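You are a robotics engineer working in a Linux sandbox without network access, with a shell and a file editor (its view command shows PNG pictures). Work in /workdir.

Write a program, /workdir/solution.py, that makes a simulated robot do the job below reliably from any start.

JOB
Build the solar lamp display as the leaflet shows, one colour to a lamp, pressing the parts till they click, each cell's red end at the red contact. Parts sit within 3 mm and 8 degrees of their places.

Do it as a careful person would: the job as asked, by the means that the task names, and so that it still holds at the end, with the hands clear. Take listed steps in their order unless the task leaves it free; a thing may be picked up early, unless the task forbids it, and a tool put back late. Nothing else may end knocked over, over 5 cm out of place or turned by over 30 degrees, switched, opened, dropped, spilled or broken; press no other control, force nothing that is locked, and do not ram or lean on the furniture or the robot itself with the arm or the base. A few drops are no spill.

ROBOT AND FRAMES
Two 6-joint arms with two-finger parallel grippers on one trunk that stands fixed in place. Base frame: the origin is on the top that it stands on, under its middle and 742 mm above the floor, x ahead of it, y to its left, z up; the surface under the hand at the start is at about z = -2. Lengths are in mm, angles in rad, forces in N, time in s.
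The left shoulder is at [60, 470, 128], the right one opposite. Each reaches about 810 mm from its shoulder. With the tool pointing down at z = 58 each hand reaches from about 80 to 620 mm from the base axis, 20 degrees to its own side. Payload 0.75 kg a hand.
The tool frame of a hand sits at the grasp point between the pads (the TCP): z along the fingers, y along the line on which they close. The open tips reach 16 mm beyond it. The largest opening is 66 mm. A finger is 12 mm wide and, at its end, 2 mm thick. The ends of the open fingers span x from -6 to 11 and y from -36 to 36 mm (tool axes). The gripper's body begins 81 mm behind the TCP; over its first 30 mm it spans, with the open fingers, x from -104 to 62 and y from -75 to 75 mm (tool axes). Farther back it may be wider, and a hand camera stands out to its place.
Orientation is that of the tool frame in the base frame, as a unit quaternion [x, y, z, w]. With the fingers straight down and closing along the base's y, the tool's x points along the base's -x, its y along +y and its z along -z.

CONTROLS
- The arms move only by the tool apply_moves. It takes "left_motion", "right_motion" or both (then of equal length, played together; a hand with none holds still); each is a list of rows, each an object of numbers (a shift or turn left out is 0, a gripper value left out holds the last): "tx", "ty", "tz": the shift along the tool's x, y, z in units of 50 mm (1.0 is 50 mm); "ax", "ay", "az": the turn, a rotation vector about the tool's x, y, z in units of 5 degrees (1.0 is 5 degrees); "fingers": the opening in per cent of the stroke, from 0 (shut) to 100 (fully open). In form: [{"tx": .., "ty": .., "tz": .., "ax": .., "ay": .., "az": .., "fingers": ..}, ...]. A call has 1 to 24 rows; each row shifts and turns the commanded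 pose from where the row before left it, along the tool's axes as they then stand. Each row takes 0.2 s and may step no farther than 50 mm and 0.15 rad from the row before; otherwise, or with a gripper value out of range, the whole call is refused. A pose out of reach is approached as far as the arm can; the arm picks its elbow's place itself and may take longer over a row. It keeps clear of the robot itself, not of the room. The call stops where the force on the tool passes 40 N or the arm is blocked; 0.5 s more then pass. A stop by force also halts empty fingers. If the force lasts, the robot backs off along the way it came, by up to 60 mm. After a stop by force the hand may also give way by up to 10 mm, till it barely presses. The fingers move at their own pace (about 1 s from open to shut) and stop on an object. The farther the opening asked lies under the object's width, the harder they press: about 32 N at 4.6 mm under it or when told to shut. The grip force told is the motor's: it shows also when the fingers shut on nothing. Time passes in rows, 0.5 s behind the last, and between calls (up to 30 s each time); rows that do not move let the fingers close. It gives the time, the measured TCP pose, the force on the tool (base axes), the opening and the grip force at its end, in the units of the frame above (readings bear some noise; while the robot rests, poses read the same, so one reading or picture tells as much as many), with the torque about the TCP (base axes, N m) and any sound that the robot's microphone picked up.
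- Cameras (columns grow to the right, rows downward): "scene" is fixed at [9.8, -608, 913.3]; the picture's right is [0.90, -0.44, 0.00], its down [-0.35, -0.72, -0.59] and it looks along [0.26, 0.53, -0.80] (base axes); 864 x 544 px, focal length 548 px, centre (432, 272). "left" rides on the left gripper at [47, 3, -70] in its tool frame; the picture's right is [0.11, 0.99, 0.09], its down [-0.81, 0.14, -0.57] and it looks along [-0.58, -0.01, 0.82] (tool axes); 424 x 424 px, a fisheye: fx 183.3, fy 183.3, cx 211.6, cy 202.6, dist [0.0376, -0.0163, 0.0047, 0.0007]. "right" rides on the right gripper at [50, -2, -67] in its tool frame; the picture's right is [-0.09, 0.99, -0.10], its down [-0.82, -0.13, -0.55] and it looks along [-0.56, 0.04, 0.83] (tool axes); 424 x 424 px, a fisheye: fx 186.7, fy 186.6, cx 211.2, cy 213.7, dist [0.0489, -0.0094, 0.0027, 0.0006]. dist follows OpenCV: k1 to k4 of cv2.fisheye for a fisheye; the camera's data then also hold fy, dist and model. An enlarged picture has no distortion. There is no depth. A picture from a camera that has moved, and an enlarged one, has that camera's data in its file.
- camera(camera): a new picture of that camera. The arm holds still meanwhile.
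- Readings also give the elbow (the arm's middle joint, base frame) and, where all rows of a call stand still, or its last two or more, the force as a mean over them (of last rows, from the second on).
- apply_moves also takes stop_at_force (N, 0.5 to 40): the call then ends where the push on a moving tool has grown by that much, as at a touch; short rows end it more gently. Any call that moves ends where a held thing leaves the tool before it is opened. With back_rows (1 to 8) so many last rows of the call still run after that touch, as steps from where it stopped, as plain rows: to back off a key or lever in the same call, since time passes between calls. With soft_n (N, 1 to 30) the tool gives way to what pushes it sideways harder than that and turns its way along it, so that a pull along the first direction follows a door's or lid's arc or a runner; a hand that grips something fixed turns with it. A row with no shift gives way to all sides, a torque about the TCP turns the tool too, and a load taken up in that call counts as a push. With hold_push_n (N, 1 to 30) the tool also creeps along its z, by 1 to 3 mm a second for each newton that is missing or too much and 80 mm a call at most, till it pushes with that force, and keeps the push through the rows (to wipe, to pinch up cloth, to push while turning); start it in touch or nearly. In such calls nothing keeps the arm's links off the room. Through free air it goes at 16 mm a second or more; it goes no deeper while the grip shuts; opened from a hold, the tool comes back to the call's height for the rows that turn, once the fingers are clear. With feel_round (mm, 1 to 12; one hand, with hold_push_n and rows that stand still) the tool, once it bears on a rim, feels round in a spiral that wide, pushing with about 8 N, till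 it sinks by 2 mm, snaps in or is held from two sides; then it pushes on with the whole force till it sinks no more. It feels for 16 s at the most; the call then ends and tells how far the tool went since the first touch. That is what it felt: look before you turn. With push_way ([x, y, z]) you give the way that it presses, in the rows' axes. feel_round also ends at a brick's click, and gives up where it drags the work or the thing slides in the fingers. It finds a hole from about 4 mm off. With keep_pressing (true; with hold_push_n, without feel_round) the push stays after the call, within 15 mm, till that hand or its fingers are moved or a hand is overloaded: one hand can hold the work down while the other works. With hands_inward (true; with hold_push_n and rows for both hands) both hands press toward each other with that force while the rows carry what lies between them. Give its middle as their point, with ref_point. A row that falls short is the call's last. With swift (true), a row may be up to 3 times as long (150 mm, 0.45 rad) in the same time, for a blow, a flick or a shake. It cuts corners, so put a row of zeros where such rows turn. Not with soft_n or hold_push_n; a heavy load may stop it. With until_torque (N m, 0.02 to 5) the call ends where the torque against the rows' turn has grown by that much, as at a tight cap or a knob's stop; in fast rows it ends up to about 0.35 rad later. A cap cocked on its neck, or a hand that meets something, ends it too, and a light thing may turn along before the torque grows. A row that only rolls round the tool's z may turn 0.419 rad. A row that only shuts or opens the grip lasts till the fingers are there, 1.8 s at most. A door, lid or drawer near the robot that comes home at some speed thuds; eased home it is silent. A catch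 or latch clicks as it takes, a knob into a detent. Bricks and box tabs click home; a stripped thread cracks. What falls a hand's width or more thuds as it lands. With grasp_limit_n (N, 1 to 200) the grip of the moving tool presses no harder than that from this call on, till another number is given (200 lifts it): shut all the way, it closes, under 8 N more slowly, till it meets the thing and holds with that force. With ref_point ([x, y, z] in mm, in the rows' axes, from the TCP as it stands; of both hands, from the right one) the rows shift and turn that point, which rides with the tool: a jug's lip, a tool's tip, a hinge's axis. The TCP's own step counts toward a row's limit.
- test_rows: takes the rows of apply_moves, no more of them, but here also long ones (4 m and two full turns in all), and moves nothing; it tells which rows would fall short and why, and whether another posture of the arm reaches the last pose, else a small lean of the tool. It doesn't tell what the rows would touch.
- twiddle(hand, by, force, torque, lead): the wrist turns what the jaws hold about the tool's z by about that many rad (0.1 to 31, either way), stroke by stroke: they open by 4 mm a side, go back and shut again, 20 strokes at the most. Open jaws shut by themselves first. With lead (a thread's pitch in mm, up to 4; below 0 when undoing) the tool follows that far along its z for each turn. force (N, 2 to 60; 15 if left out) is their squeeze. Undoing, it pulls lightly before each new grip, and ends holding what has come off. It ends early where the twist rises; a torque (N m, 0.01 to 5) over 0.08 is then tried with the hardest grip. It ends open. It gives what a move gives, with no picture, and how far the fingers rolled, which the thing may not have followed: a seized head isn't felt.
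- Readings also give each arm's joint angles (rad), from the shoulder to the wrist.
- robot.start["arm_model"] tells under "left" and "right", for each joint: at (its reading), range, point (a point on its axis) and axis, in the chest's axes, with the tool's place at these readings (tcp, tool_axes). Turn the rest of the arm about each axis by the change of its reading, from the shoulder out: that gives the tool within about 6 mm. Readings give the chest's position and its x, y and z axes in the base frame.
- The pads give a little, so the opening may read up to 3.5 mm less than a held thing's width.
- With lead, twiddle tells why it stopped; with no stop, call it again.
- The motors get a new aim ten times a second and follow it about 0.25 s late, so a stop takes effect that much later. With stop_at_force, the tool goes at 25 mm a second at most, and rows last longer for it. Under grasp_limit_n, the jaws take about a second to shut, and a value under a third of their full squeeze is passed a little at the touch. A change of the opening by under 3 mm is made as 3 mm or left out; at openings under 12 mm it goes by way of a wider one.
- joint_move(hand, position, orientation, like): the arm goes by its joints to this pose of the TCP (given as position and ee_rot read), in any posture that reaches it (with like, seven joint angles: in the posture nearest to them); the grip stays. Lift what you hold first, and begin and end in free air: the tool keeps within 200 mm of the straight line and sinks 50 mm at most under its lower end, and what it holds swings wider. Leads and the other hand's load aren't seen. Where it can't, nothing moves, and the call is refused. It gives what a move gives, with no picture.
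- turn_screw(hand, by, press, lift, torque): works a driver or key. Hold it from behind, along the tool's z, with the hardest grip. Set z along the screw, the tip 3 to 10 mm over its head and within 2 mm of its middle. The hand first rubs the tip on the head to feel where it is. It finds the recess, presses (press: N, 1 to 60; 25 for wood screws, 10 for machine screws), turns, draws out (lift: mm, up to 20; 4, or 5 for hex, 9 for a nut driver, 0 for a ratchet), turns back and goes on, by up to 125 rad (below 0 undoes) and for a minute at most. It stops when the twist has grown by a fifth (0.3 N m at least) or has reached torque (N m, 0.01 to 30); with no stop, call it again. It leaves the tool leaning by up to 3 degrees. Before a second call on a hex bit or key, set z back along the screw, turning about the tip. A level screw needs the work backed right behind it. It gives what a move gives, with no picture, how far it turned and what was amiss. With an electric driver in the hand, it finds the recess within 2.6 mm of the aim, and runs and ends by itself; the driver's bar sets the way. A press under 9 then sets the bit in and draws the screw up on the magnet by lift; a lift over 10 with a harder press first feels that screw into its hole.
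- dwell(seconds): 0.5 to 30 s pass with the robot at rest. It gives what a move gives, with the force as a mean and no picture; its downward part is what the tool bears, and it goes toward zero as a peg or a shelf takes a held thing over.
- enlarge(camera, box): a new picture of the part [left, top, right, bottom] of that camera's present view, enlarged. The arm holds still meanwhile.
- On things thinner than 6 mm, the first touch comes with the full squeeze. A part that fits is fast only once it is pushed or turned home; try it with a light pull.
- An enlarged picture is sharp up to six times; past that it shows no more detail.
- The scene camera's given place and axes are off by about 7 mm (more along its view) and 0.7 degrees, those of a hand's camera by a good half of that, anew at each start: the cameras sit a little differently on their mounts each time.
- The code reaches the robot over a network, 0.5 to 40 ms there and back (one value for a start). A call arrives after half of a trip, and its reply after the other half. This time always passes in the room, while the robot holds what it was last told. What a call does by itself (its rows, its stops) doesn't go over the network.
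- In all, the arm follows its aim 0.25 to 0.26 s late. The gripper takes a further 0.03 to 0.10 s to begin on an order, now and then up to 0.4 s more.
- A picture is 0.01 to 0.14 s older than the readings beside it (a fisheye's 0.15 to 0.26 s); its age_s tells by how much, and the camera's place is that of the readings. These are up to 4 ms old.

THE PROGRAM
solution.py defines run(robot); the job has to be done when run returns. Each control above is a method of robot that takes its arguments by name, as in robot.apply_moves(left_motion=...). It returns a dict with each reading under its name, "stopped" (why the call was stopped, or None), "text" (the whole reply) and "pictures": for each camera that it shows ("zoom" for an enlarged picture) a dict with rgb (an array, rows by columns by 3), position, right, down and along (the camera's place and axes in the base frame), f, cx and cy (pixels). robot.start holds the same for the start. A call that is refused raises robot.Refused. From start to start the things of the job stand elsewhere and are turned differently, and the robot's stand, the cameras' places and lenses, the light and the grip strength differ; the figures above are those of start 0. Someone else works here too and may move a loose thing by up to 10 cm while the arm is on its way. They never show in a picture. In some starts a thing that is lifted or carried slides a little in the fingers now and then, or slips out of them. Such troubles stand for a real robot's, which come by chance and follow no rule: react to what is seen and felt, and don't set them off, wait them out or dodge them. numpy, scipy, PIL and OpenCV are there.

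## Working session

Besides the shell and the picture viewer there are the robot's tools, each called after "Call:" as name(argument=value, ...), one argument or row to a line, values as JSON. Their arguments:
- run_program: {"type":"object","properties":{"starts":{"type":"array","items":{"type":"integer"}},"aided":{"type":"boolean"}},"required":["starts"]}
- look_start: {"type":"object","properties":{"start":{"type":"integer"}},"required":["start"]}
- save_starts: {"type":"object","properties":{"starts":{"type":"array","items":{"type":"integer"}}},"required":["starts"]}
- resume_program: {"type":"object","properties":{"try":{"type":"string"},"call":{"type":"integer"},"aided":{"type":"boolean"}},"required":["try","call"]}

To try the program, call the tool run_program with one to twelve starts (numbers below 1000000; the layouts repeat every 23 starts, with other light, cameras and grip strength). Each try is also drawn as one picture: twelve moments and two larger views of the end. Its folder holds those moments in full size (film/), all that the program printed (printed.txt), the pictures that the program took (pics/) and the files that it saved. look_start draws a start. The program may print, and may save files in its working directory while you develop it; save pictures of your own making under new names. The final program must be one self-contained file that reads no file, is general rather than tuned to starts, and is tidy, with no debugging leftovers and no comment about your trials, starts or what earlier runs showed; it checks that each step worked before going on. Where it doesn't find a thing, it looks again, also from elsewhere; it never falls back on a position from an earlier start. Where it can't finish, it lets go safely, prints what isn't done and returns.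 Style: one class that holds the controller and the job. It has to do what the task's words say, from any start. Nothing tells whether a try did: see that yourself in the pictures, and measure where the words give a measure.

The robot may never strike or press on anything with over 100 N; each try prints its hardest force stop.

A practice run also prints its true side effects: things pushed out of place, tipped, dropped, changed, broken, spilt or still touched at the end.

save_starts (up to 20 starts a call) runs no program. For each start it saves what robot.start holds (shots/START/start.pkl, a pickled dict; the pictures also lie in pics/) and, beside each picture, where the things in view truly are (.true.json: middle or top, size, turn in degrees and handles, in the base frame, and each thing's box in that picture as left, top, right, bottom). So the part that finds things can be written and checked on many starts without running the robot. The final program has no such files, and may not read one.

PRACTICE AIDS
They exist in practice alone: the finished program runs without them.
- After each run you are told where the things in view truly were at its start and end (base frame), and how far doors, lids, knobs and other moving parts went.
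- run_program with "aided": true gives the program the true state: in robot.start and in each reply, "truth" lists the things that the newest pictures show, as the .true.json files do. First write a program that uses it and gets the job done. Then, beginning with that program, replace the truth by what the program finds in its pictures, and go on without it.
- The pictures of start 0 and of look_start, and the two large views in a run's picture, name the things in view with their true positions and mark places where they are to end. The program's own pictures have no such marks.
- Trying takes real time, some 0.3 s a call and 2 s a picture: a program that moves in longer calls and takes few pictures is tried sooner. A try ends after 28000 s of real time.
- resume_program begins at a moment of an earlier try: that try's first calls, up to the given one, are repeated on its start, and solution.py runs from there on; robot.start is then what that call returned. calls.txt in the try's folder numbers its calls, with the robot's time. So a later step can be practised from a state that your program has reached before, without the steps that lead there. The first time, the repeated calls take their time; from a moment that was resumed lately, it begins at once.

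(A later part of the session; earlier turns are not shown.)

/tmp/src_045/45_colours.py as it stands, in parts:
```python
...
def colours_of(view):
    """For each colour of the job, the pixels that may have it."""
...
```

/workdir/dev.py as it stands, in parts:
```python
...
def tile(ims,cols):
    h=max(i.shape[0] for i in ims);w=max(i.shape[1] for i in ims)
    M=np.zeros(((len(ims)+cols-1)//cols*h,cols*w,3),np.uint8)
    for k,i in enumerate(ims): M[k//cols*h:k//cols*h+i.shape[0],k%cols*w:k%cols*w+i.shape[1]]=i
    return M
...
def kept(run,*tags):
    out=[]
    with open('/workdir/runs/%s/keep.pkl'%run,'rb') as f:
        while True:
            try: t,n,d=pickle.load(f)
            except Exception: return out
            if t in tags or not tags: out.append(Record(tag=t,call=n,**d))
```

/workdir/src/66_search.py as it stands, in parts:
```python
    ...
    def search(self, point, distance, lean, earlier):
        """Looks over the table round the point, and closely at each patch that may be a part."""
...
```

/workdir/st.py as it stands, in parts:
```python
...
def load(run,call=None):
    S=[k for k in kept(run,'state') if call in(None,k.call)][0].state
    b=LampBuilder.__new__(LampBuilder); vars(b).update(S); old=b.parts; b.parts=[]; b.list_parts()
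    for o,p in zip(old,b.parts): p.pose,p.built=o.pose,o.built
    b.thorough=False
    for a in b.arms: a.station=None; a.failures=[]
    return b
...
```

View /workdir/v/l13.png

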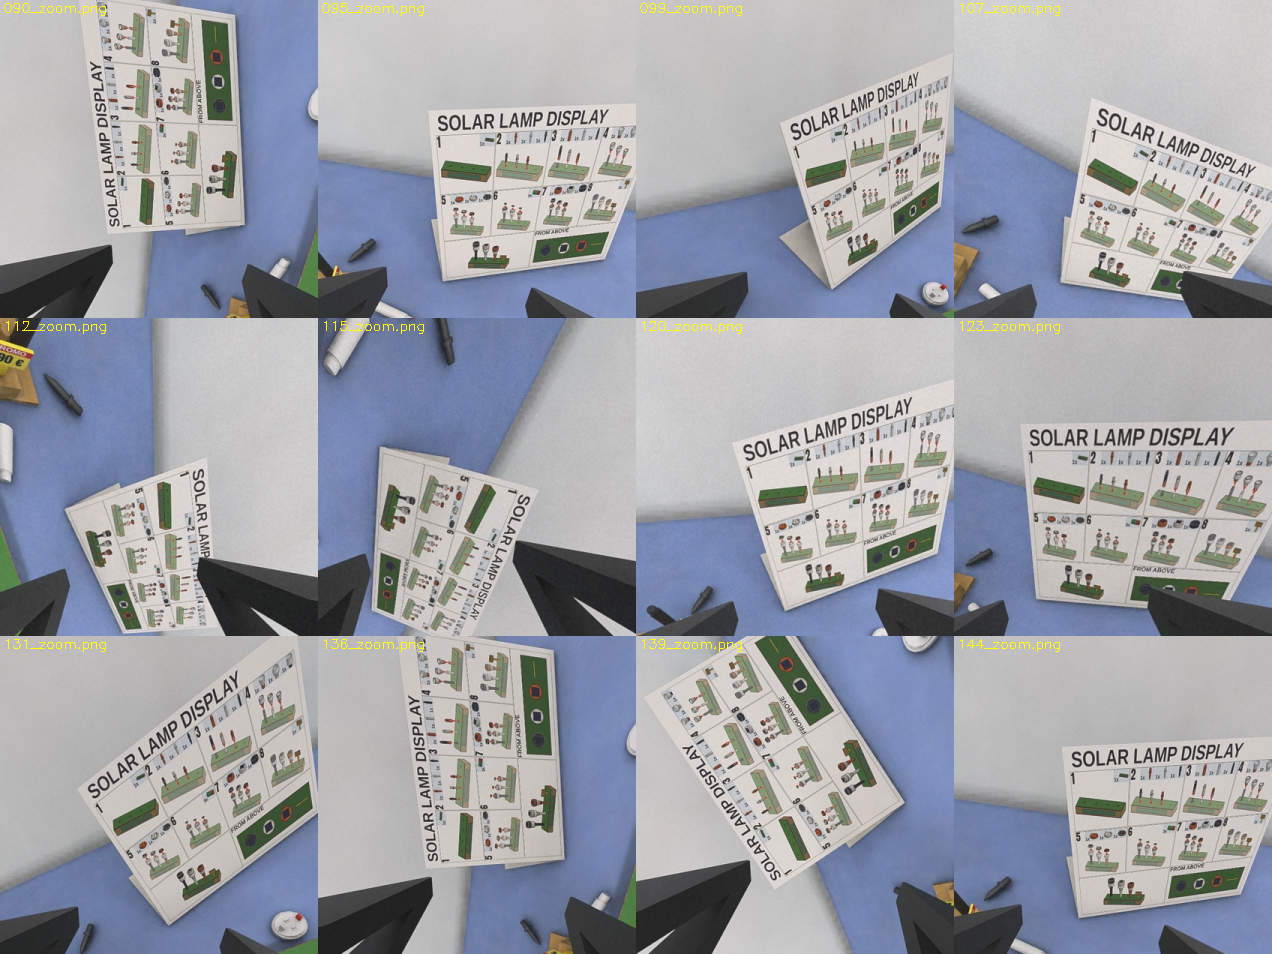

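```bash
cd /workdir && for d in runs/0[2-4]*; do [ -f $d/log.txt ] && { s=${d##*start}; s=${s%%[^0-9]*}; echo "$((s%23)) $s $(grep ' leaflet ' $d/log.txt | tail -1) n=$(grep -c ' leaflet ' $d/log.txt)"; }; done 2>/dev/null | grep leaflet | sort -n -k1,1 -k2,2 | awk '!s[$2]++' ; cat src/40_vision.py src/66_search.py src/47_parts.py
```

```text
0 0  146.3 #76 leaflet 0.68 [548.3 -27.9 -15. ] [ 0.4 -0.7 -4.6] n=1
0 23  144.3 #75 leaflet 0.67 [545.2 -27.9 -18.3] [ 0.5 -0.4 -4.2] n=1
0 46  138.8 #71 leaflet 0.65 [544.7 -28.9 -18.7] [ 0.3 -0.2 -4. ] n=1
0 92  142.9 #72 leaflet 0.7 [546.3 -27.3 -18.2] [ 0.4 -0.2 -3.8] n=1
1 1  135.8 #72 leaflet 0.72 [617.2 -63.6 -11.1] [ 0.2 -0.9  4.4] n=1
1 24  129.2 #70 leaflet 0.75 [616.1 -58.4  -7.1] [-0.4 -0.2  4.2] n=1
1 47  130.5 #70 leaflet 0.69 [614.  -61.4  -9.3] [-0.3 -0.3  3.8] n=1
2 2  133.7 #70 leaflet 0.68 [584.9  33.9  -5. ] [-0.  -0.1  4.6] n=1
2 25  136.4 #73 leaflet 0.72 [589.2  37.   -4.9] [ 0.5 -0.6  3.7] n=1
2 48  137.3 #73 leaflet 0.68 [589.9  35.9  -3. ] [ 0.3 -0.5  3.7] n=1
2 71  141.5 #73 leaflet 0.67 [590.3  37.4  -3.2] [ 0.2 -0.4  3.8] n=1
3 3  142.8 #72 leaflet 0.7 [597.7  12.1   3.2] [-0.4  0.1  0.8] n=1
3 26  136.4 #69 leaflet 0.66 [597.    8.9   5.4] [-0.2 -0.2  2. ] n=1
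3 49  141.2 #70 leaflet 0.73 [595.7   9.9   4.3] [-0.   0.1  1.8] n=1
3 72  144.0 #70 leaflet 0.68 [595.5   5.5   7.2] [-0.5 -0.5  2. ] n=1
4 4  133.5 #71 leaflet 0.66 [559.8 -13.4  10.6] [-0.6 -0.2  4.4] n=1
4 27  134.4 #71 leaflet 0.66 [562.3 -11.7  13.8] [-0.7 -0.3  4.7] n=1
4 50  133.9 #72 leaflet 0.67 [559.  -13.9  10.7] [-0.5 -0.3  4.2] n=1
5 5  137.3 #71 leaflet 0.64 [572.2   8.6  -2.7] [ 0.2 -0.4  1.6] n=1
5 28  134.1 #70 leaflet 0.68 [571.6  11.   -2.2] [0.1 0.  1.3] n=1
5 51  133.6 #70 leaflet 0.68 [573.4  14.4  -3.5] [ 0.1 -0.2  1.2] n=1
6 6  135.2 #71 leaflet 0.7 [603.  -29.6   1.3] [-0.2 -0.4  2.8] n=1
6 29  134.4 #70 leaflet 0.63 [601.5 -31.8   3.3] [-0.4 -0.3  2.5] n=1
6 52  137.0 #73 leaflet 0.68 [602.6 -30.9   0.8] [-0.2 -0.4  2.6] n=1
7 7  137.1 #69 leaflet 0.74 [559.  -37.5 -16.3] [-0.2 -0.5  6.6] n=1
7 30  143.1 #70 leaflet 0.69 [560.  -34.8 -17.7] [ 0.  -0.7  6.8] n=1
7 53  146.6 #71 leaflet 0.67 [558.9 -37.  -17.6] [-0.1 -0.7  6.5] n=1
7 99  144.6 #73 leaflet 0.75 [558.2 -36.  -17.8] [-0.  -0.5  6.6] n=1
8 8  137.4 #71 leaflet 0.74 [623.8 147.5 -19.3] [ 0.6  0.4 -6.9] n=1
8 31  139.8 #75 leaflet 0.46 [620.5 142.2 -22.4] [ 1. -0. -6.] n=1
8 54  136.2 #71 leaflet 0.65 [621.7 144.8 -18. ] [ 0.7  0.2 -6.4] n=1
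9 9  133.8 #70 leaflet 0.7 [637.1  26.3 -39.6] [ 0.4 -0.2  0.6] n=1
9 32  141.7 #71 leaflet 0.7 [634.1  25.2 -39.2] [ 0.3 -0.5  0.7] n=1
9 55  136.3 #70 leaflet 0.73 [635.7  26.7 -36.3] [ 0.4 -0.6  1. ] n=1
10 10  134.6 #73 leaflet 0.74 [581.9  92.3  19.6] [-0.1 -0.1 -1.6] n=1
10 33  140.7 #74 leaflet 0.7 [580.4  91.7  21. ] [-0. -0. -2.] n=1
10 56  126.2 #70 leaflet 0.75 [576.4  89.1  21.4] [ 0.1  0.5 -1.7] n=1
11 11  143.7 #76 leaflet 0.7 [605.6 -97.3  -5.7] [ 0.1  0.3 -6.1] n=2
11 34  128.9 #70 leaflet 0.72 [605.3 -96.   -7.5] [ 0.2 -0.  -5.8] n=1
11 57  133.4 #72 leaflet 0.67 [609.2 -96.4  -3.1] [ 0.3 -0.2 -5.8] n=1
# ---------------------------------------------------------------- pictures

DIRECTIONS = 12


def view_of(picture):
    axes = np.array([picture['right'], picture['down'], picture['along']], float).T
    pose = shift(picture['position'])
    pose[:3, :3] = Rotation.from_matrix(axes).as_matrix()
    fisheye = picture.get('model') == 'fisheye'
    rgb = np.asarray(picture['rgb'])
    return Record(rgb=rgb, pose=pose, focal=np.array([picture['f'], picture.get('fy', picture['f'])]),
                  centre=np.array([picture['cx'], picture['cy']]) - 0.5,
                  bend=np.r_[picture['dist'][::-1], 1] if fisheye else None,
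                  usable=np.ones(rgb.shape[:2], bool), edges=None, colours=None)


def project(view, points):
    local = (np.asarray(points, float) - view.pose[:3, 3]) @ view.pose[:3, :3]
    if view.bend is None:
        return local[..., :2] / np.maximum(local[..., 2:], 1) * view.focal + view.centre
    radius = np.hypot(local[..., 0], local[..., 1]) + 1e-9
    angle = np.minimum(np.arctan2(radius, local[..., 2]), 1.6)
    stretch = angle * np.polyval(view.bend, angle ** 2) / radius
    return local[..., :2] * stretch[..., None] * view.focal + view.centre


def sight_lines(view, pixels):
    flat = (np.asarray(pixels, float) - view.centre) / view.focal
    depth = np.ones(flat.shape[:-1])
    if view.bend is not None:
        angle = radius = length(flat) + 1e-9
        for _ in range(8):
            angle = radius / np.polyval(view.bend, angle ** 2)
        depth = radius / np.tan(angle)
    return unit(np.concatenate([flat, depth[..., None]], -1)) @ view.pose[:3, :3].T


def on_level(view, pixels, height):
    """The points at the given height that the pixels show."""
    sight, eye = sight_lines(view, pixels), view.pose[:3, 3]
    return eye + sight * ((height - eye[2]) / np.minimum(sight[..., 2:], -1e-3))


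def box_for(camera, points):
    """The box of a fisheye's picture whose enlargement just shows the points."""
    local = carry(inverse(camera.pose), points)
    flat = (local[:, :2] / np.maximum(local[:, 2:], 1)).clip(-1.6, 1.6)
    middle, half = (flat.min(0) + flat.max(0)) / 2, np.ptp(flat, axis=0).max() / 2
    wanted = np.arctan(np.clip(middle + max(half, 0.12) * np.array([[-1], [1]]), -1.7, 1.7))
    box = camera.centre + 0.85 * wanted * camera.focal
    for _ in range(10):
        sight = sight_lines(camera, list(itertools.product(*np.linspace(*box, 7).T))) @ camera.pose[:3, :3]
        angles = np.arctan2(sight[:, :2], sight[:, 2:])
        box += 0.5 * (wanted - [angles.min(0), angles.max(0)]) * camera.focal
    return (box + 0.5).clip(0, camera.usable.shape[::-1]).ravel().tolist()


def lookup(image, pixels):
    """The image's values at the pixels, zero outside it."""
    columns, rows = np.moveaxis(np.rint(pixels).astype(int), -1, 0)
    inside = (columns >= 0) & (columns < image.shape[1]) & (rows >= 0) & (rows < image.shape[0])
    return image[rows * inside, columns * inside] * inside


def paint(image, pixels, value):
    """Fills the convex hull of the pixels."""
    hull = cv2.convexHull(np.rint(np.clip(pixels, -4000, 4000) * 8).astype(np.int32))
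    cv2.fillConvexPoly(image, hull, value, shift=3)


def grown(mask, reach):
    size = 2 * int(reach) + 1
    return cv2.dilate(mask.astype(np.uint8), cv2.getStructuringElement(cv2.MORPH_ELLIPSE, (size, size))) > 0


def edges_of(view):
    """The picture's edge points, and for each pixel and direction the nearest of them."""
    if view.edges is not None:
        return view.edges
    image = cv2.GaussianBlur(view.rgb.astype(np.float32), (0, 0), 1.0 if view.bend is None else 0.7)
    dx, dy = (cv2.Scharr(image, -1, *order, scale=1 / 32) for order in ((1, 0), (0, 1)))
    xx, yy, xy = (dx * dx).mean(2), (dy * dy).mean(2), (dx * dy).mean(2)
    strength = np.sqrt((xx + yy + np.hypot(xx - yy, 2 * xy)) / 2)
    floor = max(2.5 * np.median(strength[view.usable]), 0.9) if view.usable.any() else np.inf
    rows, columns = np.nonzero((strength > floor) & view.usable)
    sine, cosine = (cv2.GaussianBlur(part, (0, 0), 1.0)[rows, columns] for part in (2 * xy, xx - yy))
    angle = np.arctan2(sine, cosine) / 2
    normal = np.c_[np.cos(angle), np.sin(angle)]
    here = strength[rows, columns]
    ahead, back = (ndimage.map_coordinates(strength, [rows + s * normal[:, 1], columns + s * normal[:, 0]],
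                                           order=1, mode='nearest') for s in (1, -1))
    ridge = (here > ahead) & (here >= back)
    chains = np.zeros(strength.shape, np.uint8)
    chains[rows[ridge], columns[ridge]] = 1
    chain = cv2.connectedComponents(chains)[1][rows, columns]
    ridge &= np.bincount(chain, minlength=1)[chain] >= 6
    offset = (ahead - back) / (2 * np.maximum(2 * here - ahead - back, 1e-6))
    places = np.c_[columns, rows] + offset[:, None] * normal
    nearest = np.empty((DIRECTIONS,) + strength.shape, np.int32)
    for way in range(DIRECTIONS):
        chosen = np.flatnonzero(ridge & (np.abs(wrap(angle - way * np.pi / DIRECTIONS, np.pi)) < 21 * DEG))
        blank = np.ones(strength.shape, np.uint8)
        blank[rows[chosen], columns[chosen]] = 0
        labels = cv2.distanceTransformWithLabels(blank, cv2.DIST_L2, 5, labelType=cv2.DIST_LABEL_PIXEL)[1]
        nearest[way] = np.r_[-1, chosen][labels.clip(0, len(chosen))]
    clearness = here / (here + floor)
    view.edges = Record(places=np.vstack([places, (-1e4, -1e4)]), clearness=np.r_[clearness, 0],
                        nearest=nearest)
    return view.edges


def leeway(turns, shifts, axes=np.eye(4)):
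    """How far a pose may be off: typical turns about and shifts along the given axes."""
    return np.kron(np.eye(2), axes[:3, :3]) * np.r_[np.broadcast_to(turns, 3), np.broadcast_to(shifts, 3)]


def edge_samples(shape, pose, view, screens, most):
    """The shape's visible edges at this pose, evenly spread over the picture."""
    placed = moved(shape, pose)
    points, tangents, weights = visible_edges(placed, view.pose[:3, 3], screens)
    pixels = project(view, points)
    order = np.flatnonzero(lookup(view.usable, pixels))
    order = order[np.argsort(-weights[order], kind='stable')]
    order = order[np.sort(np.unique(pixels[order] // 2 @ (1, 1e4), return_index=True)[1])]
    order = order[np.linspace(0, len(order) - 1, min(most, len(order))).astype(int)]
    return points[order], tangents[order], weights[order]


def match_edges(view, samples, pivot, twists):
    """For each twist of the samples about the pivot: where they lie and the nearest edges."""
    points, tangents, weights = samples
    turns = Rotation.from_rotvec(twists[:, :3]).as_matrix().transpose(0, 2, 1)
    arms = (points - pivot) @ turns
    places = arms + (pivot + twists[:, 3:])[:, None]
    pixels = project(view, places)
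    along = unit(project(view, places + 0.1 * tangents @ turns) - pixels)
    normals = along[..., ::-1] * (1, -1)
    ways = np.rint(np.arctan2(normals[..., 1], normals[..., 0]) * DIRECTIONS / np.pi).astype(int) % DIRECTIONS
    edges = edges_of(view)
    cells = np.rint(pixels).astype(int).clip(0, np.array(view.usable.shape[::-1]) - 1)
    found = edges.nearest[ways, cells[..., 1], cells[..., 0]]
    gaps = edges.places[found] - pixels
    across = (gaps * normals).sum(-1)
    aside = np.maximum(np.abs((gaps * along).sum(-1)) - 1, 0)
    return Record(arms=arms, places=places, pixels=pixels, normals=normals, across=across,
                  distance=np.hypot(across, aside), weights=weights * edges.clearness[found])


def fit(shape, views, pose, spread, screens=(), guesses=600):
    """Lays the shape's edges on those of the views, near the pose and within its leeway.

    Gives the pose, the share of the edges that was found (score), the number of samples in
    view, and the information matrix of a twist about the pivot.
    """
    pivot = carry(pose, middle_of(shape))

    def pose_at(step):
        twist = spread @ step
        return shift(twist[3:]) @ turn_about(pivot, twist[:3]) @ pose

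    def sampled(step, most):
        back = pose @ inverse(pose_at(step))
        sets = [edge_samples(shape, pose_at(step), view, screens, most) for view in views]
        return [(view, (carry(back, p), t @ back[:3, :3].T, w))
                for view, (p, t, w) in zip(views, sets) if len(p) > 3]

    def scores(sets, steps, reach):
        matches = [match_edges(view, samples, pivot, steps @ spread.T) for view, samples in sets]
        found = sum((m.weights * np.exp(-0.5 * (m.distance / reach) ** 2)).sum(1) for m in matches)
        return found / sum(samples[2].sum() for _, samples in sets)

    def best(sets, steps, reach, count):
        merit = scores(sets, steps, reach) - 0.004 * (steps ** 2).sum(1)
        return steps[np.argsort(-merit)[:count]]

    def improved(sets, steps, reach):
        information, pull = 0, 0
        for view, samples in sets:
            m = match_edges(view, samples, pivot, steps @ spread.T)
            slope = np.stack([((project(view, m.places + 0.1 * axis) - m.pixels) * m.normals).sum(-1) * 10
                              for axis in np.eye(3)], -1)
            rows = np.concatenate([np.cross(m.arms, slope), slope], -1)
            trust = m.weights / (1 + (m.distance / reach) ** 2) ** 2 / reach ** 2 * min(1, 60 / len(samples[0]))
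            weighted = (rows * trust[..., None]).transpose(0, 2, 1)
            information = information + weighted @ rows
            pull = pull + weighted @ m.across[..., None]
        change = np.linalg.solve(spread.T @ information @ spread + np.eye(6), spread.T @ pull - steps[..., None])
        return steps + change[..., 0], information

    failed = Record(pose=pose, score=0.0, count=0, pivot=pivot, information=np.zeros((6, 6)))
    sets = sampled(np.zeros(6), 140)
    if not sets:
        return failed
    steps = np.random.default_rng(0).normal(size=(guesses, 6)) * np.linspace(0, 1.6, guesses)[:, None] ** 0.5
    scatter = max(np.median(length(match_edges(view, samples, pivot, steps[-30:] @ spread.T).pixels.std(0)))
                  for view, samples in sets)
    reach = max(scatter / 5, 2.0)
    steps = best(sets, steps, reach, max(guesses // 25, 4))
    for reach in np.geomspace(1.5 * reach, 1.5, 7):
        steps = improved(sets, steps, reach)[0]
    steps = best(sets, steps, 1.5, 1)
    for reaches in ((3, 2, 1.5), (1.5, 1, 1)):
        sets = sampled(steps[0], 500)
        if not sets:
            return failed
        for reach in reaches:
            steps, information = improved(sets, steps, reach)
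    return Record(pose=pose_at(steps[0]), score=scores(sets, steps, 1.2)[0],
                  count=sum(len(samples[0]) for _, samples in sets),
                  pivot=pivot + (spread @ steps[0])[3:], information=information[0])



    # ------------------------------------------------------------ finding the parts

    def list_parts(self):
        """The parts in the leaflet's order, each with its seat on the stand."""
        for kind, colour in [*itertools.product(STEPS, COLOURS), ('sign', None)]:
            part = Record(kind=kind, colour=colour, name=('%s %s' % (colour, kind)) if colour else 'price sign',
                          shape=moved(part_shape(kind, colour), np.eye(4), self.scale),
                          pose=None, last=None, snapped=False, built=False, **fitting_of(kind, colour))
            along = HOLES[self.order.index(colour)] if colour else SLOT
            part.seat = shift(self.scale * (along * X + part.level * Z))
            if kind == 'cell':
                part.seat = part.seat @ turn(90 * DEG * Y) @ shift(-14 * self.scale * Z)
            part.depth *= self.scale
            self.parts.append(part)

    def support(self, point):
        """The height of what a thing at this place lies on."""
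        heights = [self.table]
        for thing in filter(None, (self.stand, self.rack)):
            corners = thing.shape.solids[thing is self.stand].corners
            if (np.abs(carry(inverse(thing.pose), point)) < corners.max(0))[:2].all():
                heights.append(self.table + corners[:, 2].max())
        return max(heights)

    def unexplained(self, view, hues):
        """The pixels of these hues that no known thing accounts for. A thorough search includes the stand's top."""
        solids = self.scenery([self.rack, self.stand]) + (robot_solids() if hues[0] in ('black', 'white') else [])
        body, top = (covered(view, [solid]) for solid in moved_solids(self.stand.shape, self.stand.pose))
        beside = ~grown(body | top, 5)
        masks = [colours_of(view)[hue] & (beside | top & (self.thorough and hue != 'green')) for hue in hues]
        return np.any(masks, 0) & view.usable & ~grown(covered(view, solids), 5)

    def match(self, part, views, pose, spread, guesses=600, ignored=()):
        """Fits the part near the pose. The fit's merit tells how well both edges and colours agree."""
        screens = self.scenery([part, *ignored])
        found = fit(part.shape, views, pose, spread, screens, guesses)
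        found.part, found.pose = part, right_way_round(part.kind, views[0], found.pose, self.scale)
        found.merit = found.score * likeness(views[0], part.shape, found.pose, screens) * min(found.count / 60, 1)
        return found

    def recognise(self, part, view, pixels, hues):
        """Tries the part, in each attitude that it may have, on a patch of these hues. Gives the best fit."""
        coloured = Record(solids=[solid for solid in part.shape.solids if solid.colour in hues])
        low, high, fits = corners_of(coloured).min(0), corners_of(coloured).max(0), []

        def attempt(pose, spread, odds, guesses):
            found = self.match(part, [view], pose, spread, guesses)
            outline = grown(covered(view, moved_solids(part.shape, found.pose)), 3)
            found.merit *= odds * np.sqrt(lookup(outline, pixels).mean())
            found.odds = odds
            fits.append(found)

        def attempt_headings(tilt, height):
            middle, angle, extent = lie_of(on_level(view, pixels, height))
            ways, turns, unseen = SPINS.get(part.kind, (0,)), (1, 1, 7), 4
            if tilt % 180:
                ways = range(0, 360, 30 if self.thorough or part.kind == 'sign' else 180)
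                turns, unseen = (1, 4, 8), max((high[2] - low[2] - extent) / 2, 4)
            for way in angle + np.array(ways) * DEG:
                pose = resting(part, tilt, way, 0 * Z)
                pose = shift(middle - carry(pose, (low + high) / 2)) @ pose
                if part.kind == 'sign':
                    drawn = np.vstack([pixels[:1], np.argwhere(covered(view, moved_solids(coloured, pose)))[:, ::-1]])
                    pose = shift(np.subtract(*on_level(view, [pixels.mean(0), drawn.mean(0)], height))) @ pose
                attempt(pose, leeway(np.array(turns) * DEG, (unseen, 4, 2.5), turn(way * Z)), part.tilts[tilt], 200)
                if fits[-1].score < 0.15 and not tilt % 180 and part.kind != 'sign':
                    break

        for tilt in part.tilts:
            rise = carry(resting(part, tilt, 0, 0 * Z), (low + high) / 2)[2]
            places = np.vstack([on_level(view, pixels[::len(pixels) // 7], self.table + above + rise)
                                for above in (RACK_TOP, STAND_TOP * self.thorough)])
            for floor in {self.support(place) for place in places}:
                attempt_headings(tilt, floor + rise)
        best = max(fits, key=lambda each: each.merit)
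        attempt(best.pose, leeway(np.array([1, 1, 5]) * DEG, (9, 9, 1.5)), best.odds, 1500)
        return max(best, fits[-1], key=lambda each: each.merit)

    def decide(self, rivals):
        """Takes note of the best of the rival fits. While in doubt, it looks again from other sides."""
        earlier = []
        for looks in (1, 2, 3):
            rivals = sorted(rivals, key=lambda each: -each.merit)[:4]
            best, second = rivals[0], sum(each.merit for each in rivals[1:2])
            LOG('  rivals', [(r.part.name, round(r.merit, 2)) for r in rivals[:3]], best.pivot)  #D
            if best.merit < (0.21 if self.thorough and best.part.pose is None else 0.25) * looks:
                return
            strong = best.merit > 0.3 * looks + 0.15
            if strong and best.merit > second + 0.2 or looks == 3 and (strong or best.part.pose is None):
                best.part.pose = best.pose
                return
            if looks < 3:
                arm = self.face(best.pivot, 270, 50 * DEG, self.arms, earlier)
                view = self.picture(arm, best.pivot + 70 * spokes(8))
                for each in rivals:
                    again = self.match(each.part, [view], each.pose, leeway(2 * DEG, 3.5))
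                    each.merit += again.merit
                    each.pose = again.pose if again.merit > 0.4 else each.pose
                KEEP('second', view=view, part=best.part.name, pose=best.pose)  #D

    def search(self, point, distance, lean, earlier):
        """Looks over the table round the point, and closely at each patch that may be a part."""
        arm = self.face(point, distance, lean, self.arms, earlier)
        wide, leads = self.picture(arm, point + 0.5 * distance * spokes(12)), []
        KEEP('tile', view=wide)  #D
        for hues in HUES:
            for pixels in patches(self.unexplained(wide, hues) & table_top(wide), 70)[:6]:
                place = on_level(wide, pixels.mean(0), self.table + 18)
                if length(place - point) < 280:
                    leads.append((len(pixels), hues, place, self.picture(arm, place + 75 * spokes(8))))
        for _, hues, place, view in sorted(leads, key=lambda each: -each[0]):
            centre, loose = project(view, place), [part for part in self.parts if not part.built]
            near = [pixels for pixels in patches(self.unexplained(view, hues), 300)
                    if length(pixels - centre).min() < 50]
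            cells = [part for part in loose if part.kind == 'cell' and part.pose is None]
            rivals = [part for part in [part for part in loose if part.kind != 'cell'] + cells[:1]
                      if any(solid.colour in hues and solid.colour != 'red' for solid in part.shape.solids)]
            KEEP('seed', view=view, hues=hues, place=place)  #D
            if near and any(part.pose is None for part in rivals):
                pixels = min(near, key=lambda each: length(each.mean(0) - centre))
                self.decide([self.recognise(part, view, pixels, hues) for part in rivals])

    def find(self, parts, near=None):
        """Searches for the parts whose place isn't known, first near the given point, then all over."""
        tiles = [np.array([x, y, 0.0]) for row, y in enumerate(range(520, -521, -260))
                 for x in (190, 500)[::(-1) ** row]]
        looks = [(tile, *how) for way, *how in ((1, 450, 10), (-1, 400, 35), (1, 350, 25)) for tile in tiles[::way]]
        if near is not None:
            looks = [(near * (1, 1, 0), 340, lean) for lean in (10, 35)] + looks
        earlier = []
        for point, distance, lean in looks:
            if all(part.pose is not None for part in parts):
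                break
            self.thorough = self.surveyed or len(earlier) >= len(tiles)
            try:
                self.search(point, distance, lean * DEG, earlier)
            except self.troubles as trouble:
                self.note(trouble)


# ---------------------------------------------------------------- parts in pictures

def likeness(view, shape, pose, screens):
    """How well the shape's picture has the colours that it should have. Hidden or clear spots count half."""
    eye, solids = view.pose[:3, 3], moved_solids(shape, pose)

    def hiding(solids, screens):
        inner = np.vstack([(solid.corners + solid.corners.mean(0)) / 2 for solid in solids])
        return [screen for screen in screens if behind(screen, inner, eye, 0).any()]

    free, hits, screens = np.ones(view.usable.shape, bool), {}, hiding(solids, screens)
    for solid in sorted(solids, key=lambda solid: length(solid.corners.mean(0) - eye)):
        pixels = covered(view, [solid]) & free
        free &= ~pixels
        if solid.colour:
            seen = view.usable & ~covered(view, hiding([solid], screens))
            shown = np.where(seen[pixels], colours_of(view)[solid.colour][pixels], 0.5)
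            shown = shown.clip(0.5 * (solid.colour == 'glass'))
            hits[solid.colour] = np.r_[hits.get(solid.colour, np.full(100, 0.5)), shown]
    return np.prod([shown.mean() for shown in hits.values()]) ** (1 / len(hits))


def respun(part, view, found, screens=(), span=16):
    """A better fit for a head or a lid, which can turn about its axis with little to show for it."""
    spread = leeway(np.array([0.3, 0.3, 2]) * DEG, 0.3, found.pose)
    fits = [fit(part.shape, [view], found.pose @ turn(angle * DEG * Z), spread, screens, 60)
            for angle in range(-span, span + 1, 4) if part.kind in DISCS]
    return max(fits + [found], key=lambda each: each.score + 0.02 * (each is found))


def retilted(part, view, found, tool):
    """A better fit for the sign in a hand, where little but its short edges tells how it lies between the pads."""
    shown = view.usable | grown(covered(view, moved_solids(part.shape, found.pose)), 12)
    view.usable, view.edges = shown & (grown(colours_of(view)['yellow'], 3) | ~view.usable), None
    edges_of(view)
    view.usable = shown
    shape, height = union(part.shape), part.shape.points[:, 2]
    shape.crease[(height < 0.1) | (height > 10) & (np.abs(shape.vectors[:, 0, 1]) > 0.9)] = 8
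    better = fit(shape, [view], found.pose, leeway(np.array([0.5, 3, 0.5]) * DEG, (3, 0.3, 3), tool), (), 4000)
    return better if better.score > 0.35 else found


def right_way_round(kind, view, pose, scale):
    """Turns a head by its red contact, and a lid by the stripes on its panel, which run along its y axis."""
    warm, _, light = shades_of(view)
    if kind == 'head':
        contact = np.array(list(itertools.product([17], (-3, 0, 3), (21, 24, 27)))) * scale
        options = [pose, pose @ turn(np.pi * Z)]
        return max(options, key=lambda each: lookup(warm, project(view, carry(each, contact))).mean())
    if kind == 'lid':
        grid = np.stack(np.broadcast_arrays(*np.ogrid[-15:15:120j, -13:13:40j], 23.3), -1)
        ripple = np.hanning(len(grid)) * np.cos(2 * np.pi * grid[:, 0, 0] / STRIPE_PITCH)
        options = [pose, pose @ turn(np.pi / 2 * Z)]
        first, second = (ripple @ lookup(light, project(view, carry(each, grid * scale))).mean(1) for each in options)
        return options[int(second > 2 * abs(first) + 0.1)]
    return pose
```

Call:
save_starts(
  starts=[12,13,14,15,16,17,35,36,37,38,39,40],
)

```text
shots/12: start.pkl, pics/000_scene.true.json, pics/000_right.true.json, pics/000_left.true.json
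shots/13: start.pkl, pics/000_scene.true.json, pics/000_right.true.json, pics/000_left.true.json
shots/14: start.pkl, pics/000_scene.true.json, pics/000_right.true.json, pics/000_left.true.json
shots/15: start.pkl, pics/000_scene.true.json, pics/000_right.true.json, pics/000_left.true.json
shots/16: start.pkl, pics/000_scene.true.json, pics/000_right.true.json, pics/000_left.true.json
shots/17: start.pkl, pics/000_scene.true.json, pics/000_right.true.json, pics/000_left.true.json
shots/35: start.pkl, pics/000_scene.true.json, pics/000_right.true.json, pics/000_left.true.json
shots/36: start.pkl, pics/000_scene.true.json, pics/000_right.true.json, pics/000_left.true.json
shots/37: start.pkl, pics/000_scene.true.json, pics/000_right.true.json, pics/000_left.true.json
shots/38: start.pkl, pics/000_scene.true.json, pics/000_right.true.json, pics/000_left.true.json
shots/39: start.pkl, pics/000_scene.true.json, pics/000_right.true.json, pics/000_left.true.json
shots/40: start.pkl, pics/000_scene.true.json, pics/000_right.true.json, pics/000_left.true.json
```

```bash
cd /workdir && export OPENBLAS_NUM_THREADS=1 && cat ed.py st.py res.py sm.py lg.sh; sed -n 58,80p src/10_geometry.py; cat > /tmp/lf1.py <<'E'
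exec(open('/workdir/dev.py').read())
import re
seen=set(); ims=[]
for d in sorted(glob.glob('/workdir/runs/0[2-4]*'))[::-1]:
    m=re.search(r'start(\d+)$',d)
    if not m or not os.path.exists(d+'/keep.pkl'): continue
    s=int(m.group(1))
    if s in seen: continue
    K=[]
    with open(d+'/keep.pkl','rb') as f:
        while True:
            try: t,n,k=pickle.load(f)
            except Exception: break
            if t=='leaf': K.append(k)
            if t=='plan' or n>120: break
    if not K: continue
    seen.add(s); v=K[0]['view']
    ims.append((s,v,K[-1]['pose']))
pickle.dump(ims,open('/tmp/leafviews.pkl','wb')); print(len(ims))
out=[]
for s,v,p in sorted(ims,key=lambda x:x[0])[::2][:20]:
    im=v.rgb[...,::-1].copy(); g=colours_of(v)['green']&v.usable; im[g]=(255,0,255); cv2.putText(im,str(s),(3,20),0,.7,(0,0,255),2); out.append(cv2.resize(im,(280,280)))
cv2.imwrite('/workdir/v/lf.png',tile(out,5))
E
python /tmp/lf1.py
```

```text
import glob
def sub(old,new,count=1):
    hits=[f for f in glob.glob('/workdir/src/*.py') if old in open(f).read()]
    n=sum(open(f).read().count(old) for f in hits)
    assert n==count or (count==0 and n>0),(n,old[:80])
    for f in hits:
        s=open(f).read(); open(f,'w').write(s.replace(old,new))
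def redef(name,new):
    "replace a whole def (function or method)"
    import re
    for f in glob.glob('/workdir/src/*.py'):
        s=open(f).read(); m=re.search(r'^( {0,4})def %s\('%name,s,re.M)
        if m and (len(m.group(1))==len(new)-len(new.lstrip(' ')) or not new):
            ind=len(m.group(1)); e=re.search(r'\n\n+(?= {0,%d}\S)|\n*\Z'%ind,s[m.end():])
            open(f,'w').write(s[:m.start()]+new.rstrip('\n')+s[m.end()+(e.start() if new else e.end()):]); return
    raise KeyError(name)
from dev import *
import traceback
def load(run,call=None):
    S=[k for k in kept(run,'state') if call in(None,k.call)][0].state
    b=LampBuilder.__new__(LampBuilder); vars(b).update(S); old=b.parts; b.parts=[]; b.list_parts()
    for o,p in zip(old,b.parts): p.pose,p.built=o.pose,o.built
    b.thorough=False
    for a in b.arms: a.station=None; a.failures=[]
    return b
def describe(pl): return 'inf' if pl.cost==np.inf else '%.1f %s lean %d open %d %s'%(pl.cost,pl.arm.name,round(np.arctan2(pl.grip[2,0],-pl.grip[2,2])/DEG),pl.opening,'' if pl.spot is None else 'RELAY %s tilt %d'%(pl.spot[:3,3],np.arccos(pl.spot[2,2].clip(-1,1))/DEG))
if __name__=='__main__':
  for run in sys.argv[1:]:
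    b=load(run)
    for p in b.parts:
        if p.pose is not None: t=time.time(); pl=b.choose(p,p.pose); print(p.name,describe(pl),'%.1fs'%(time.time()-t))
        p.built=True; p.pose=b.stand.pose@p.seat
# res.py run call : appends the saved controller state at that call to the development solution.py
from dev import *
import base64,zlib
S=[k for k in kept(sys.argv[1],'state') if k.call==int(sys.argv[2])][0].state
for t in S['parts']+[S['stand'],S['rack'],S['leaflet']]:
    if t: t.shape=None
for a in S['arms']: a.camera.rgb=None
open('solution.py','a').write('\nRESUME=%r\n'%base64.b64encode(zlib.compress(pickle.dumps(S))))
# sm.py runprefix : one-screen summary per run
import sys,glob,re
def count(k,m=2):
    N[k]=N.get(k,0)+1; return N[k]<=m
for d in sorted(glob.glob('/workdir/runs/%s*'%sys.argv[1])):
    L=open(d+'/log.txt').read().split('\n'); print('==',d.split('/')[-1],L[-2]); out=[]; last=''; N={}
    for l in L:
        w=l.split()
        if len(w)<3: continue
        if 'surveyed' in l: out.append('surveyed %s %s\n'%(w[0],w[1]))
        elif ' cost ' in l and count(w[2]+w[3],4): out.append('%s %s%s c%s %s%s'%(w[1],w[2][0],w[3],w[5],w[6][0]+w[8] if len(w)>8 else '',' RELAY' if 'RELAY' in l else ''))
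        elif w[2]=='press': last='p%s%s'%(w[3],'' if w[4]=='True' else '!')
        elif w[2:4]==['push','home']: out.append(last+' PUSH')
        elif w[2]=='after': out.append(last+' a'+w[3]+';')
        elif w[2]=='TRUE':
            v=[float(x) for x in re.search(r'\[(.*)\]',l).group(1).split()]
            if max(map(abs,v))>1.9 or (w[4] in('head','cell','lid','sign') and min(abs(int(w[-2])),abs(180-abs(int(w[-2]))) if w[4] in('lid','sign') else 99)>3) or (int(w[-1])>3 and w[4]!='cell'): out.append('\n  '+l+'\n')
        elif w[2] in('TROUBLE','STOPPED','STOPPING','MOVED','follow','says:','WRONG','DROP','TIGHT') and count(re.sub(r'[-\d.]+','',' '.join(w[2:]))[:45]): out.append('\n  '+' '.join(w[1:])[:130]+'\n')
    print(re.sub(r'\n *\n','\n',' '.join(out)))
#!/bin/bash
# lg.sh RUN FROMCALL TOCALL [exclude regex]
awk -v a=$2 -v z=$3 '{n=substr($2,2)+0} n>=a && n<=z' /workdir/runs/$1/log.txt | grep -v -E "says: stops so far: [0-9]+, the hardest at [0-9]+ N$|${4:-rivals}" | cut -c1-${W:-140}
def unit(vectors):
    return vectors / (length(vectors)[..., None] + 1e-12)


def heading(vector):
    return np.arctan2(vector[1], vector[0])


def level(pose, height):
    """The pose set upright at this height."""
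    return shift([pose[0, 3], pose[1, 3], height]) @ turn(heading(pose[:, 0]) * Z)


def cheapest(*choices):
    return min(choices, key=lambda each: each.cost)


def wrap(angle, period=2 * np.pi):
    return (angle + period / 2) % period - period / 2


38
```

View /workdir/v/lf.png

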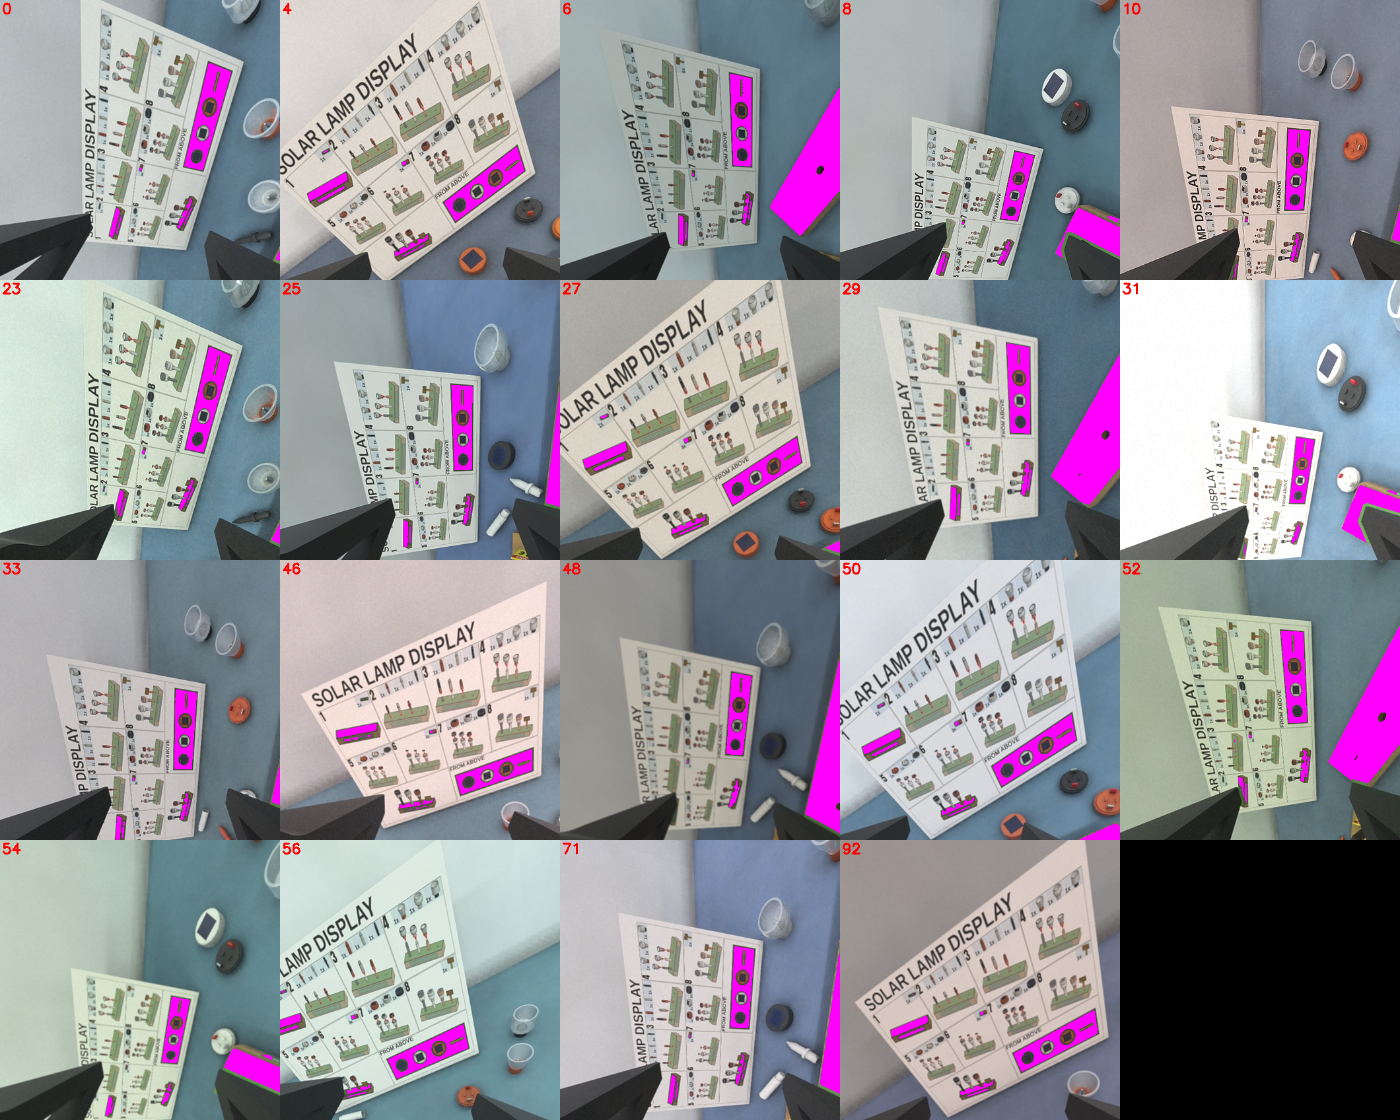

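```bash
cd /workdir && export OPENBLAS_NUM_THREADS=1 && grep -n "def read_leaflet\|def spot_leaflet" src/*.py; diff -rq src /tmp/src_045; cat src/20_shapes.py | sed -n 1,146p
```

```text
src/64_survey.py:76:    def read_leaflet(self):
# ---------------------------------------------------------------- solid models
# A shape is a list of convex solids and a list of edge samples. Each sample has a point, a
# tangent, the normals of the two faces that meet there, and a weight for the case that both
# faces are seen.

def shape_of(points, tangents, faces_a, faces_b, crease, corners=None, colour=None):
    vectors = np.stack(np.broadcast_arrays(points, tangents, faces_a, faces_b)[1:], 1)
    solids = []
    if corners is not None:
        planes = np.unique(ConvexHull(corners).equations.round(4), axis=0)
        solids.append(Record(corners=corners, planes=planes, colour=colour))
    return Record(points=points, vectors=vectors, crease=np.full(len(points), crease, float),
                  solids=solids)


def union(*shapes):
    return Record(points=np.concatenate([s.points for s in shapes]),
                  vectors=np.concatenate([s.vectors for s in shapes]),
                  crease=np.concatenate([s.crease for s in shapes]),
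                  solids=[solid for s in shapes for solid in s.solids])


def moved_solids(shape, pose, scale=1.0):
    solids = []
    for solid in shape.solids:
        normals = solid.planes[:, :3] @ pose[:3, :3].T
        offsets = solid.planes[:, 3] * scale - normals @ pose[:3, 3]
        solids.append(Record(corners=carry(pose, solid.corners * scale),
                             planes=np.c_[normals, offsets], colour=solid.colour))
    return solids


def moved(shape, pose, scale=1.0):
    return Record(points=carry(pose, shape.points * scale), vectors=shape.vectors @ pose[:3, :3].T,
                  crease=shape.crease, solids=moved_solids(shape, pose, scale))


def corners_of(shape):
    return np.concatenate([solid.corners for solid in shape.solids])


def top_of(shape, pose):
    return carry(pose, corners_of(shape))[:, 2].max()


def middle_of(shape):
    return (shape.points.min(0) + shape.points.max(0)) / 2


def spokes(count, phase=0.0):
    angles = (np.arange(count) + phase) * 2 * np.pi / count
    return np.c_[np.cos(angles), np.sin(angles), np.zeros(count)]


def line(start, end, face_a=Z, face_b=None, crease=1.0):
    """A straight edge between two faces, or a line drawn on one."""
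    start, end = np.asarray(start, float), np.asarray(end, float)
    count = int(np.clip(length(end - start), 1, 150))
    points = start + np.outer((np.arange(count) + 0.5) / count, end - start)
    return shape_of(points, unit(end - start), face_a, face_a if face_b is None else face_b, crease)


def ring(radius, centre, face=Z):
    """A circle drawn on a level face."""
    out = spokes(int(6 * radius))
    return shape_of(centre + radius * out, np.cross(Z, out), face, face, 1.0)


def rectangle(xs, ys, z):
    """A rectangle drawn on a level face."""
    loop = [(xs[0], ys[0], z), (xs[1], ys[0], z), (xs[1], ys[1], z), (xs[0], ys[1], z)]
    return union(*(line(loop[i - 1], loop[i]) for i in range(4)))


def solid_only(corners, colour):
    return shape_of(np.zeros((0, 3)), X, X, X, 0, np.asarray(corners, float), colour)


def faceted(corners, colour):
    """The convex solid with these corners."""
    hull = ConvexHull(corners)
    pieces = [solid_only(corners, colour)]
    for (face, across), neighbour in np.ndenumerate(hull.neighbors):
        first, second = hull.equations[[face, neighbour], :3]
        if face < neighbour and first @ second < 0.999:
            pieces.append(line(*hull.points[np.delete(hull.simplices[face], across)], first, second, 0.5))
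    return union(*pieces)


def block(xs, ys, zs, colour):
    """A box with these spans."""
    return faceted(list(itertools.product(xs, ys, zs)), colour)


def turned(profile, colour, crease=0.4):
    """A convex solid of revolution about z, from (radius, height) pairs going up."""
    profile = np.array(profile, float)
    steps = unit(np.diff(profile, axis=0))
    faces = np.vstack([(0, -1), np.c_[steps[:, 1], -steps[:, 0]], (0, 1)])

    def swept(pair, out):
        return pair[0] * out + pair[1] * Z

    pieces = [solid_only(np.concatenate([swept(p, spokes(20)) for p in profile]), colour)]
    for pair, below, above in zip(profile, faces, faces[1:]):
        out = spokes(max(int(6 * pair[0]), 6))
        pieces.append(shape_of(swept(pair, out), np.cross(Z, out), swept(below, out),
                               swept(above, out), crease * (below @ above < 0.8)))
    out, before, after = spokes(72), spokes(72, -0.5), spokes(72, 0.5)
    for low, high, step, face in zip(profile, profile[1:], steps, faces[1:]):
        count = max(int(length(high - low)), 1)
        for share in (np.arange(count) + 0.5) / count:
            pieces.append(shape_of(swept(low + share * (high - low), out), swept(step, out),
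                                   swept(face, before), swept(face, after), 0))
    return union(*pieces)


def behind(solid, points, eye, margin):
    """Which points the solid, grown by the margin, hides from the eye."""
    centre = solid.corners.mean(0)
    sight = unit(points - eye)
    near = length(np.cross(sight, centre - eye)) < length(solid.corners - centre).max() + 2 * margin
    hidden = np.zeros(len(points), bool)
    if near.any():
        outside = points[near] @ solid.planes[:, :3].T + solid.planes[:, 3] - margin
        closing = (points[near] - eye) @ solid.planes[:, :3].T
        crossing = outside / np.where(np.abs(closing) < 1e-9, 1e-9, closing)
        enter = np.where(closing > -1e-9, crossing, 0).max(1).clip(0)
        leave = np.where(closing > -1e-9, 1, crossing).min(1)
        hidden[near] = enter < leave
    return hidden


def visible_edges(shape, eye, screens=()):
    """Points, tangents and weights of the edges that the eye sees."""
    facing = np.einsum('nij,nj->ni', shape.vectors[:, 1:], eye - shape.points) > 0
    weights = np.where(facing[:, 0] != facing[:, 1], shape.crease.clip(1), facing[:, 0] * shape.crease)
    keep = weights > 0
    points, tangents, weights = shape.points[keep], shape.vectors[keep, 0], weights[keep]
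    for solids, margin in ((shape.solids, -0.15), (screens, 1.0)):
        for solid in solids:
            weights[behind(solid, points, eye, margin)] *= 0.4 * (solid.colour == 'glass')
    keep = weights > 0.1
    return points[keep], tangents[keep], weights[keep]
```

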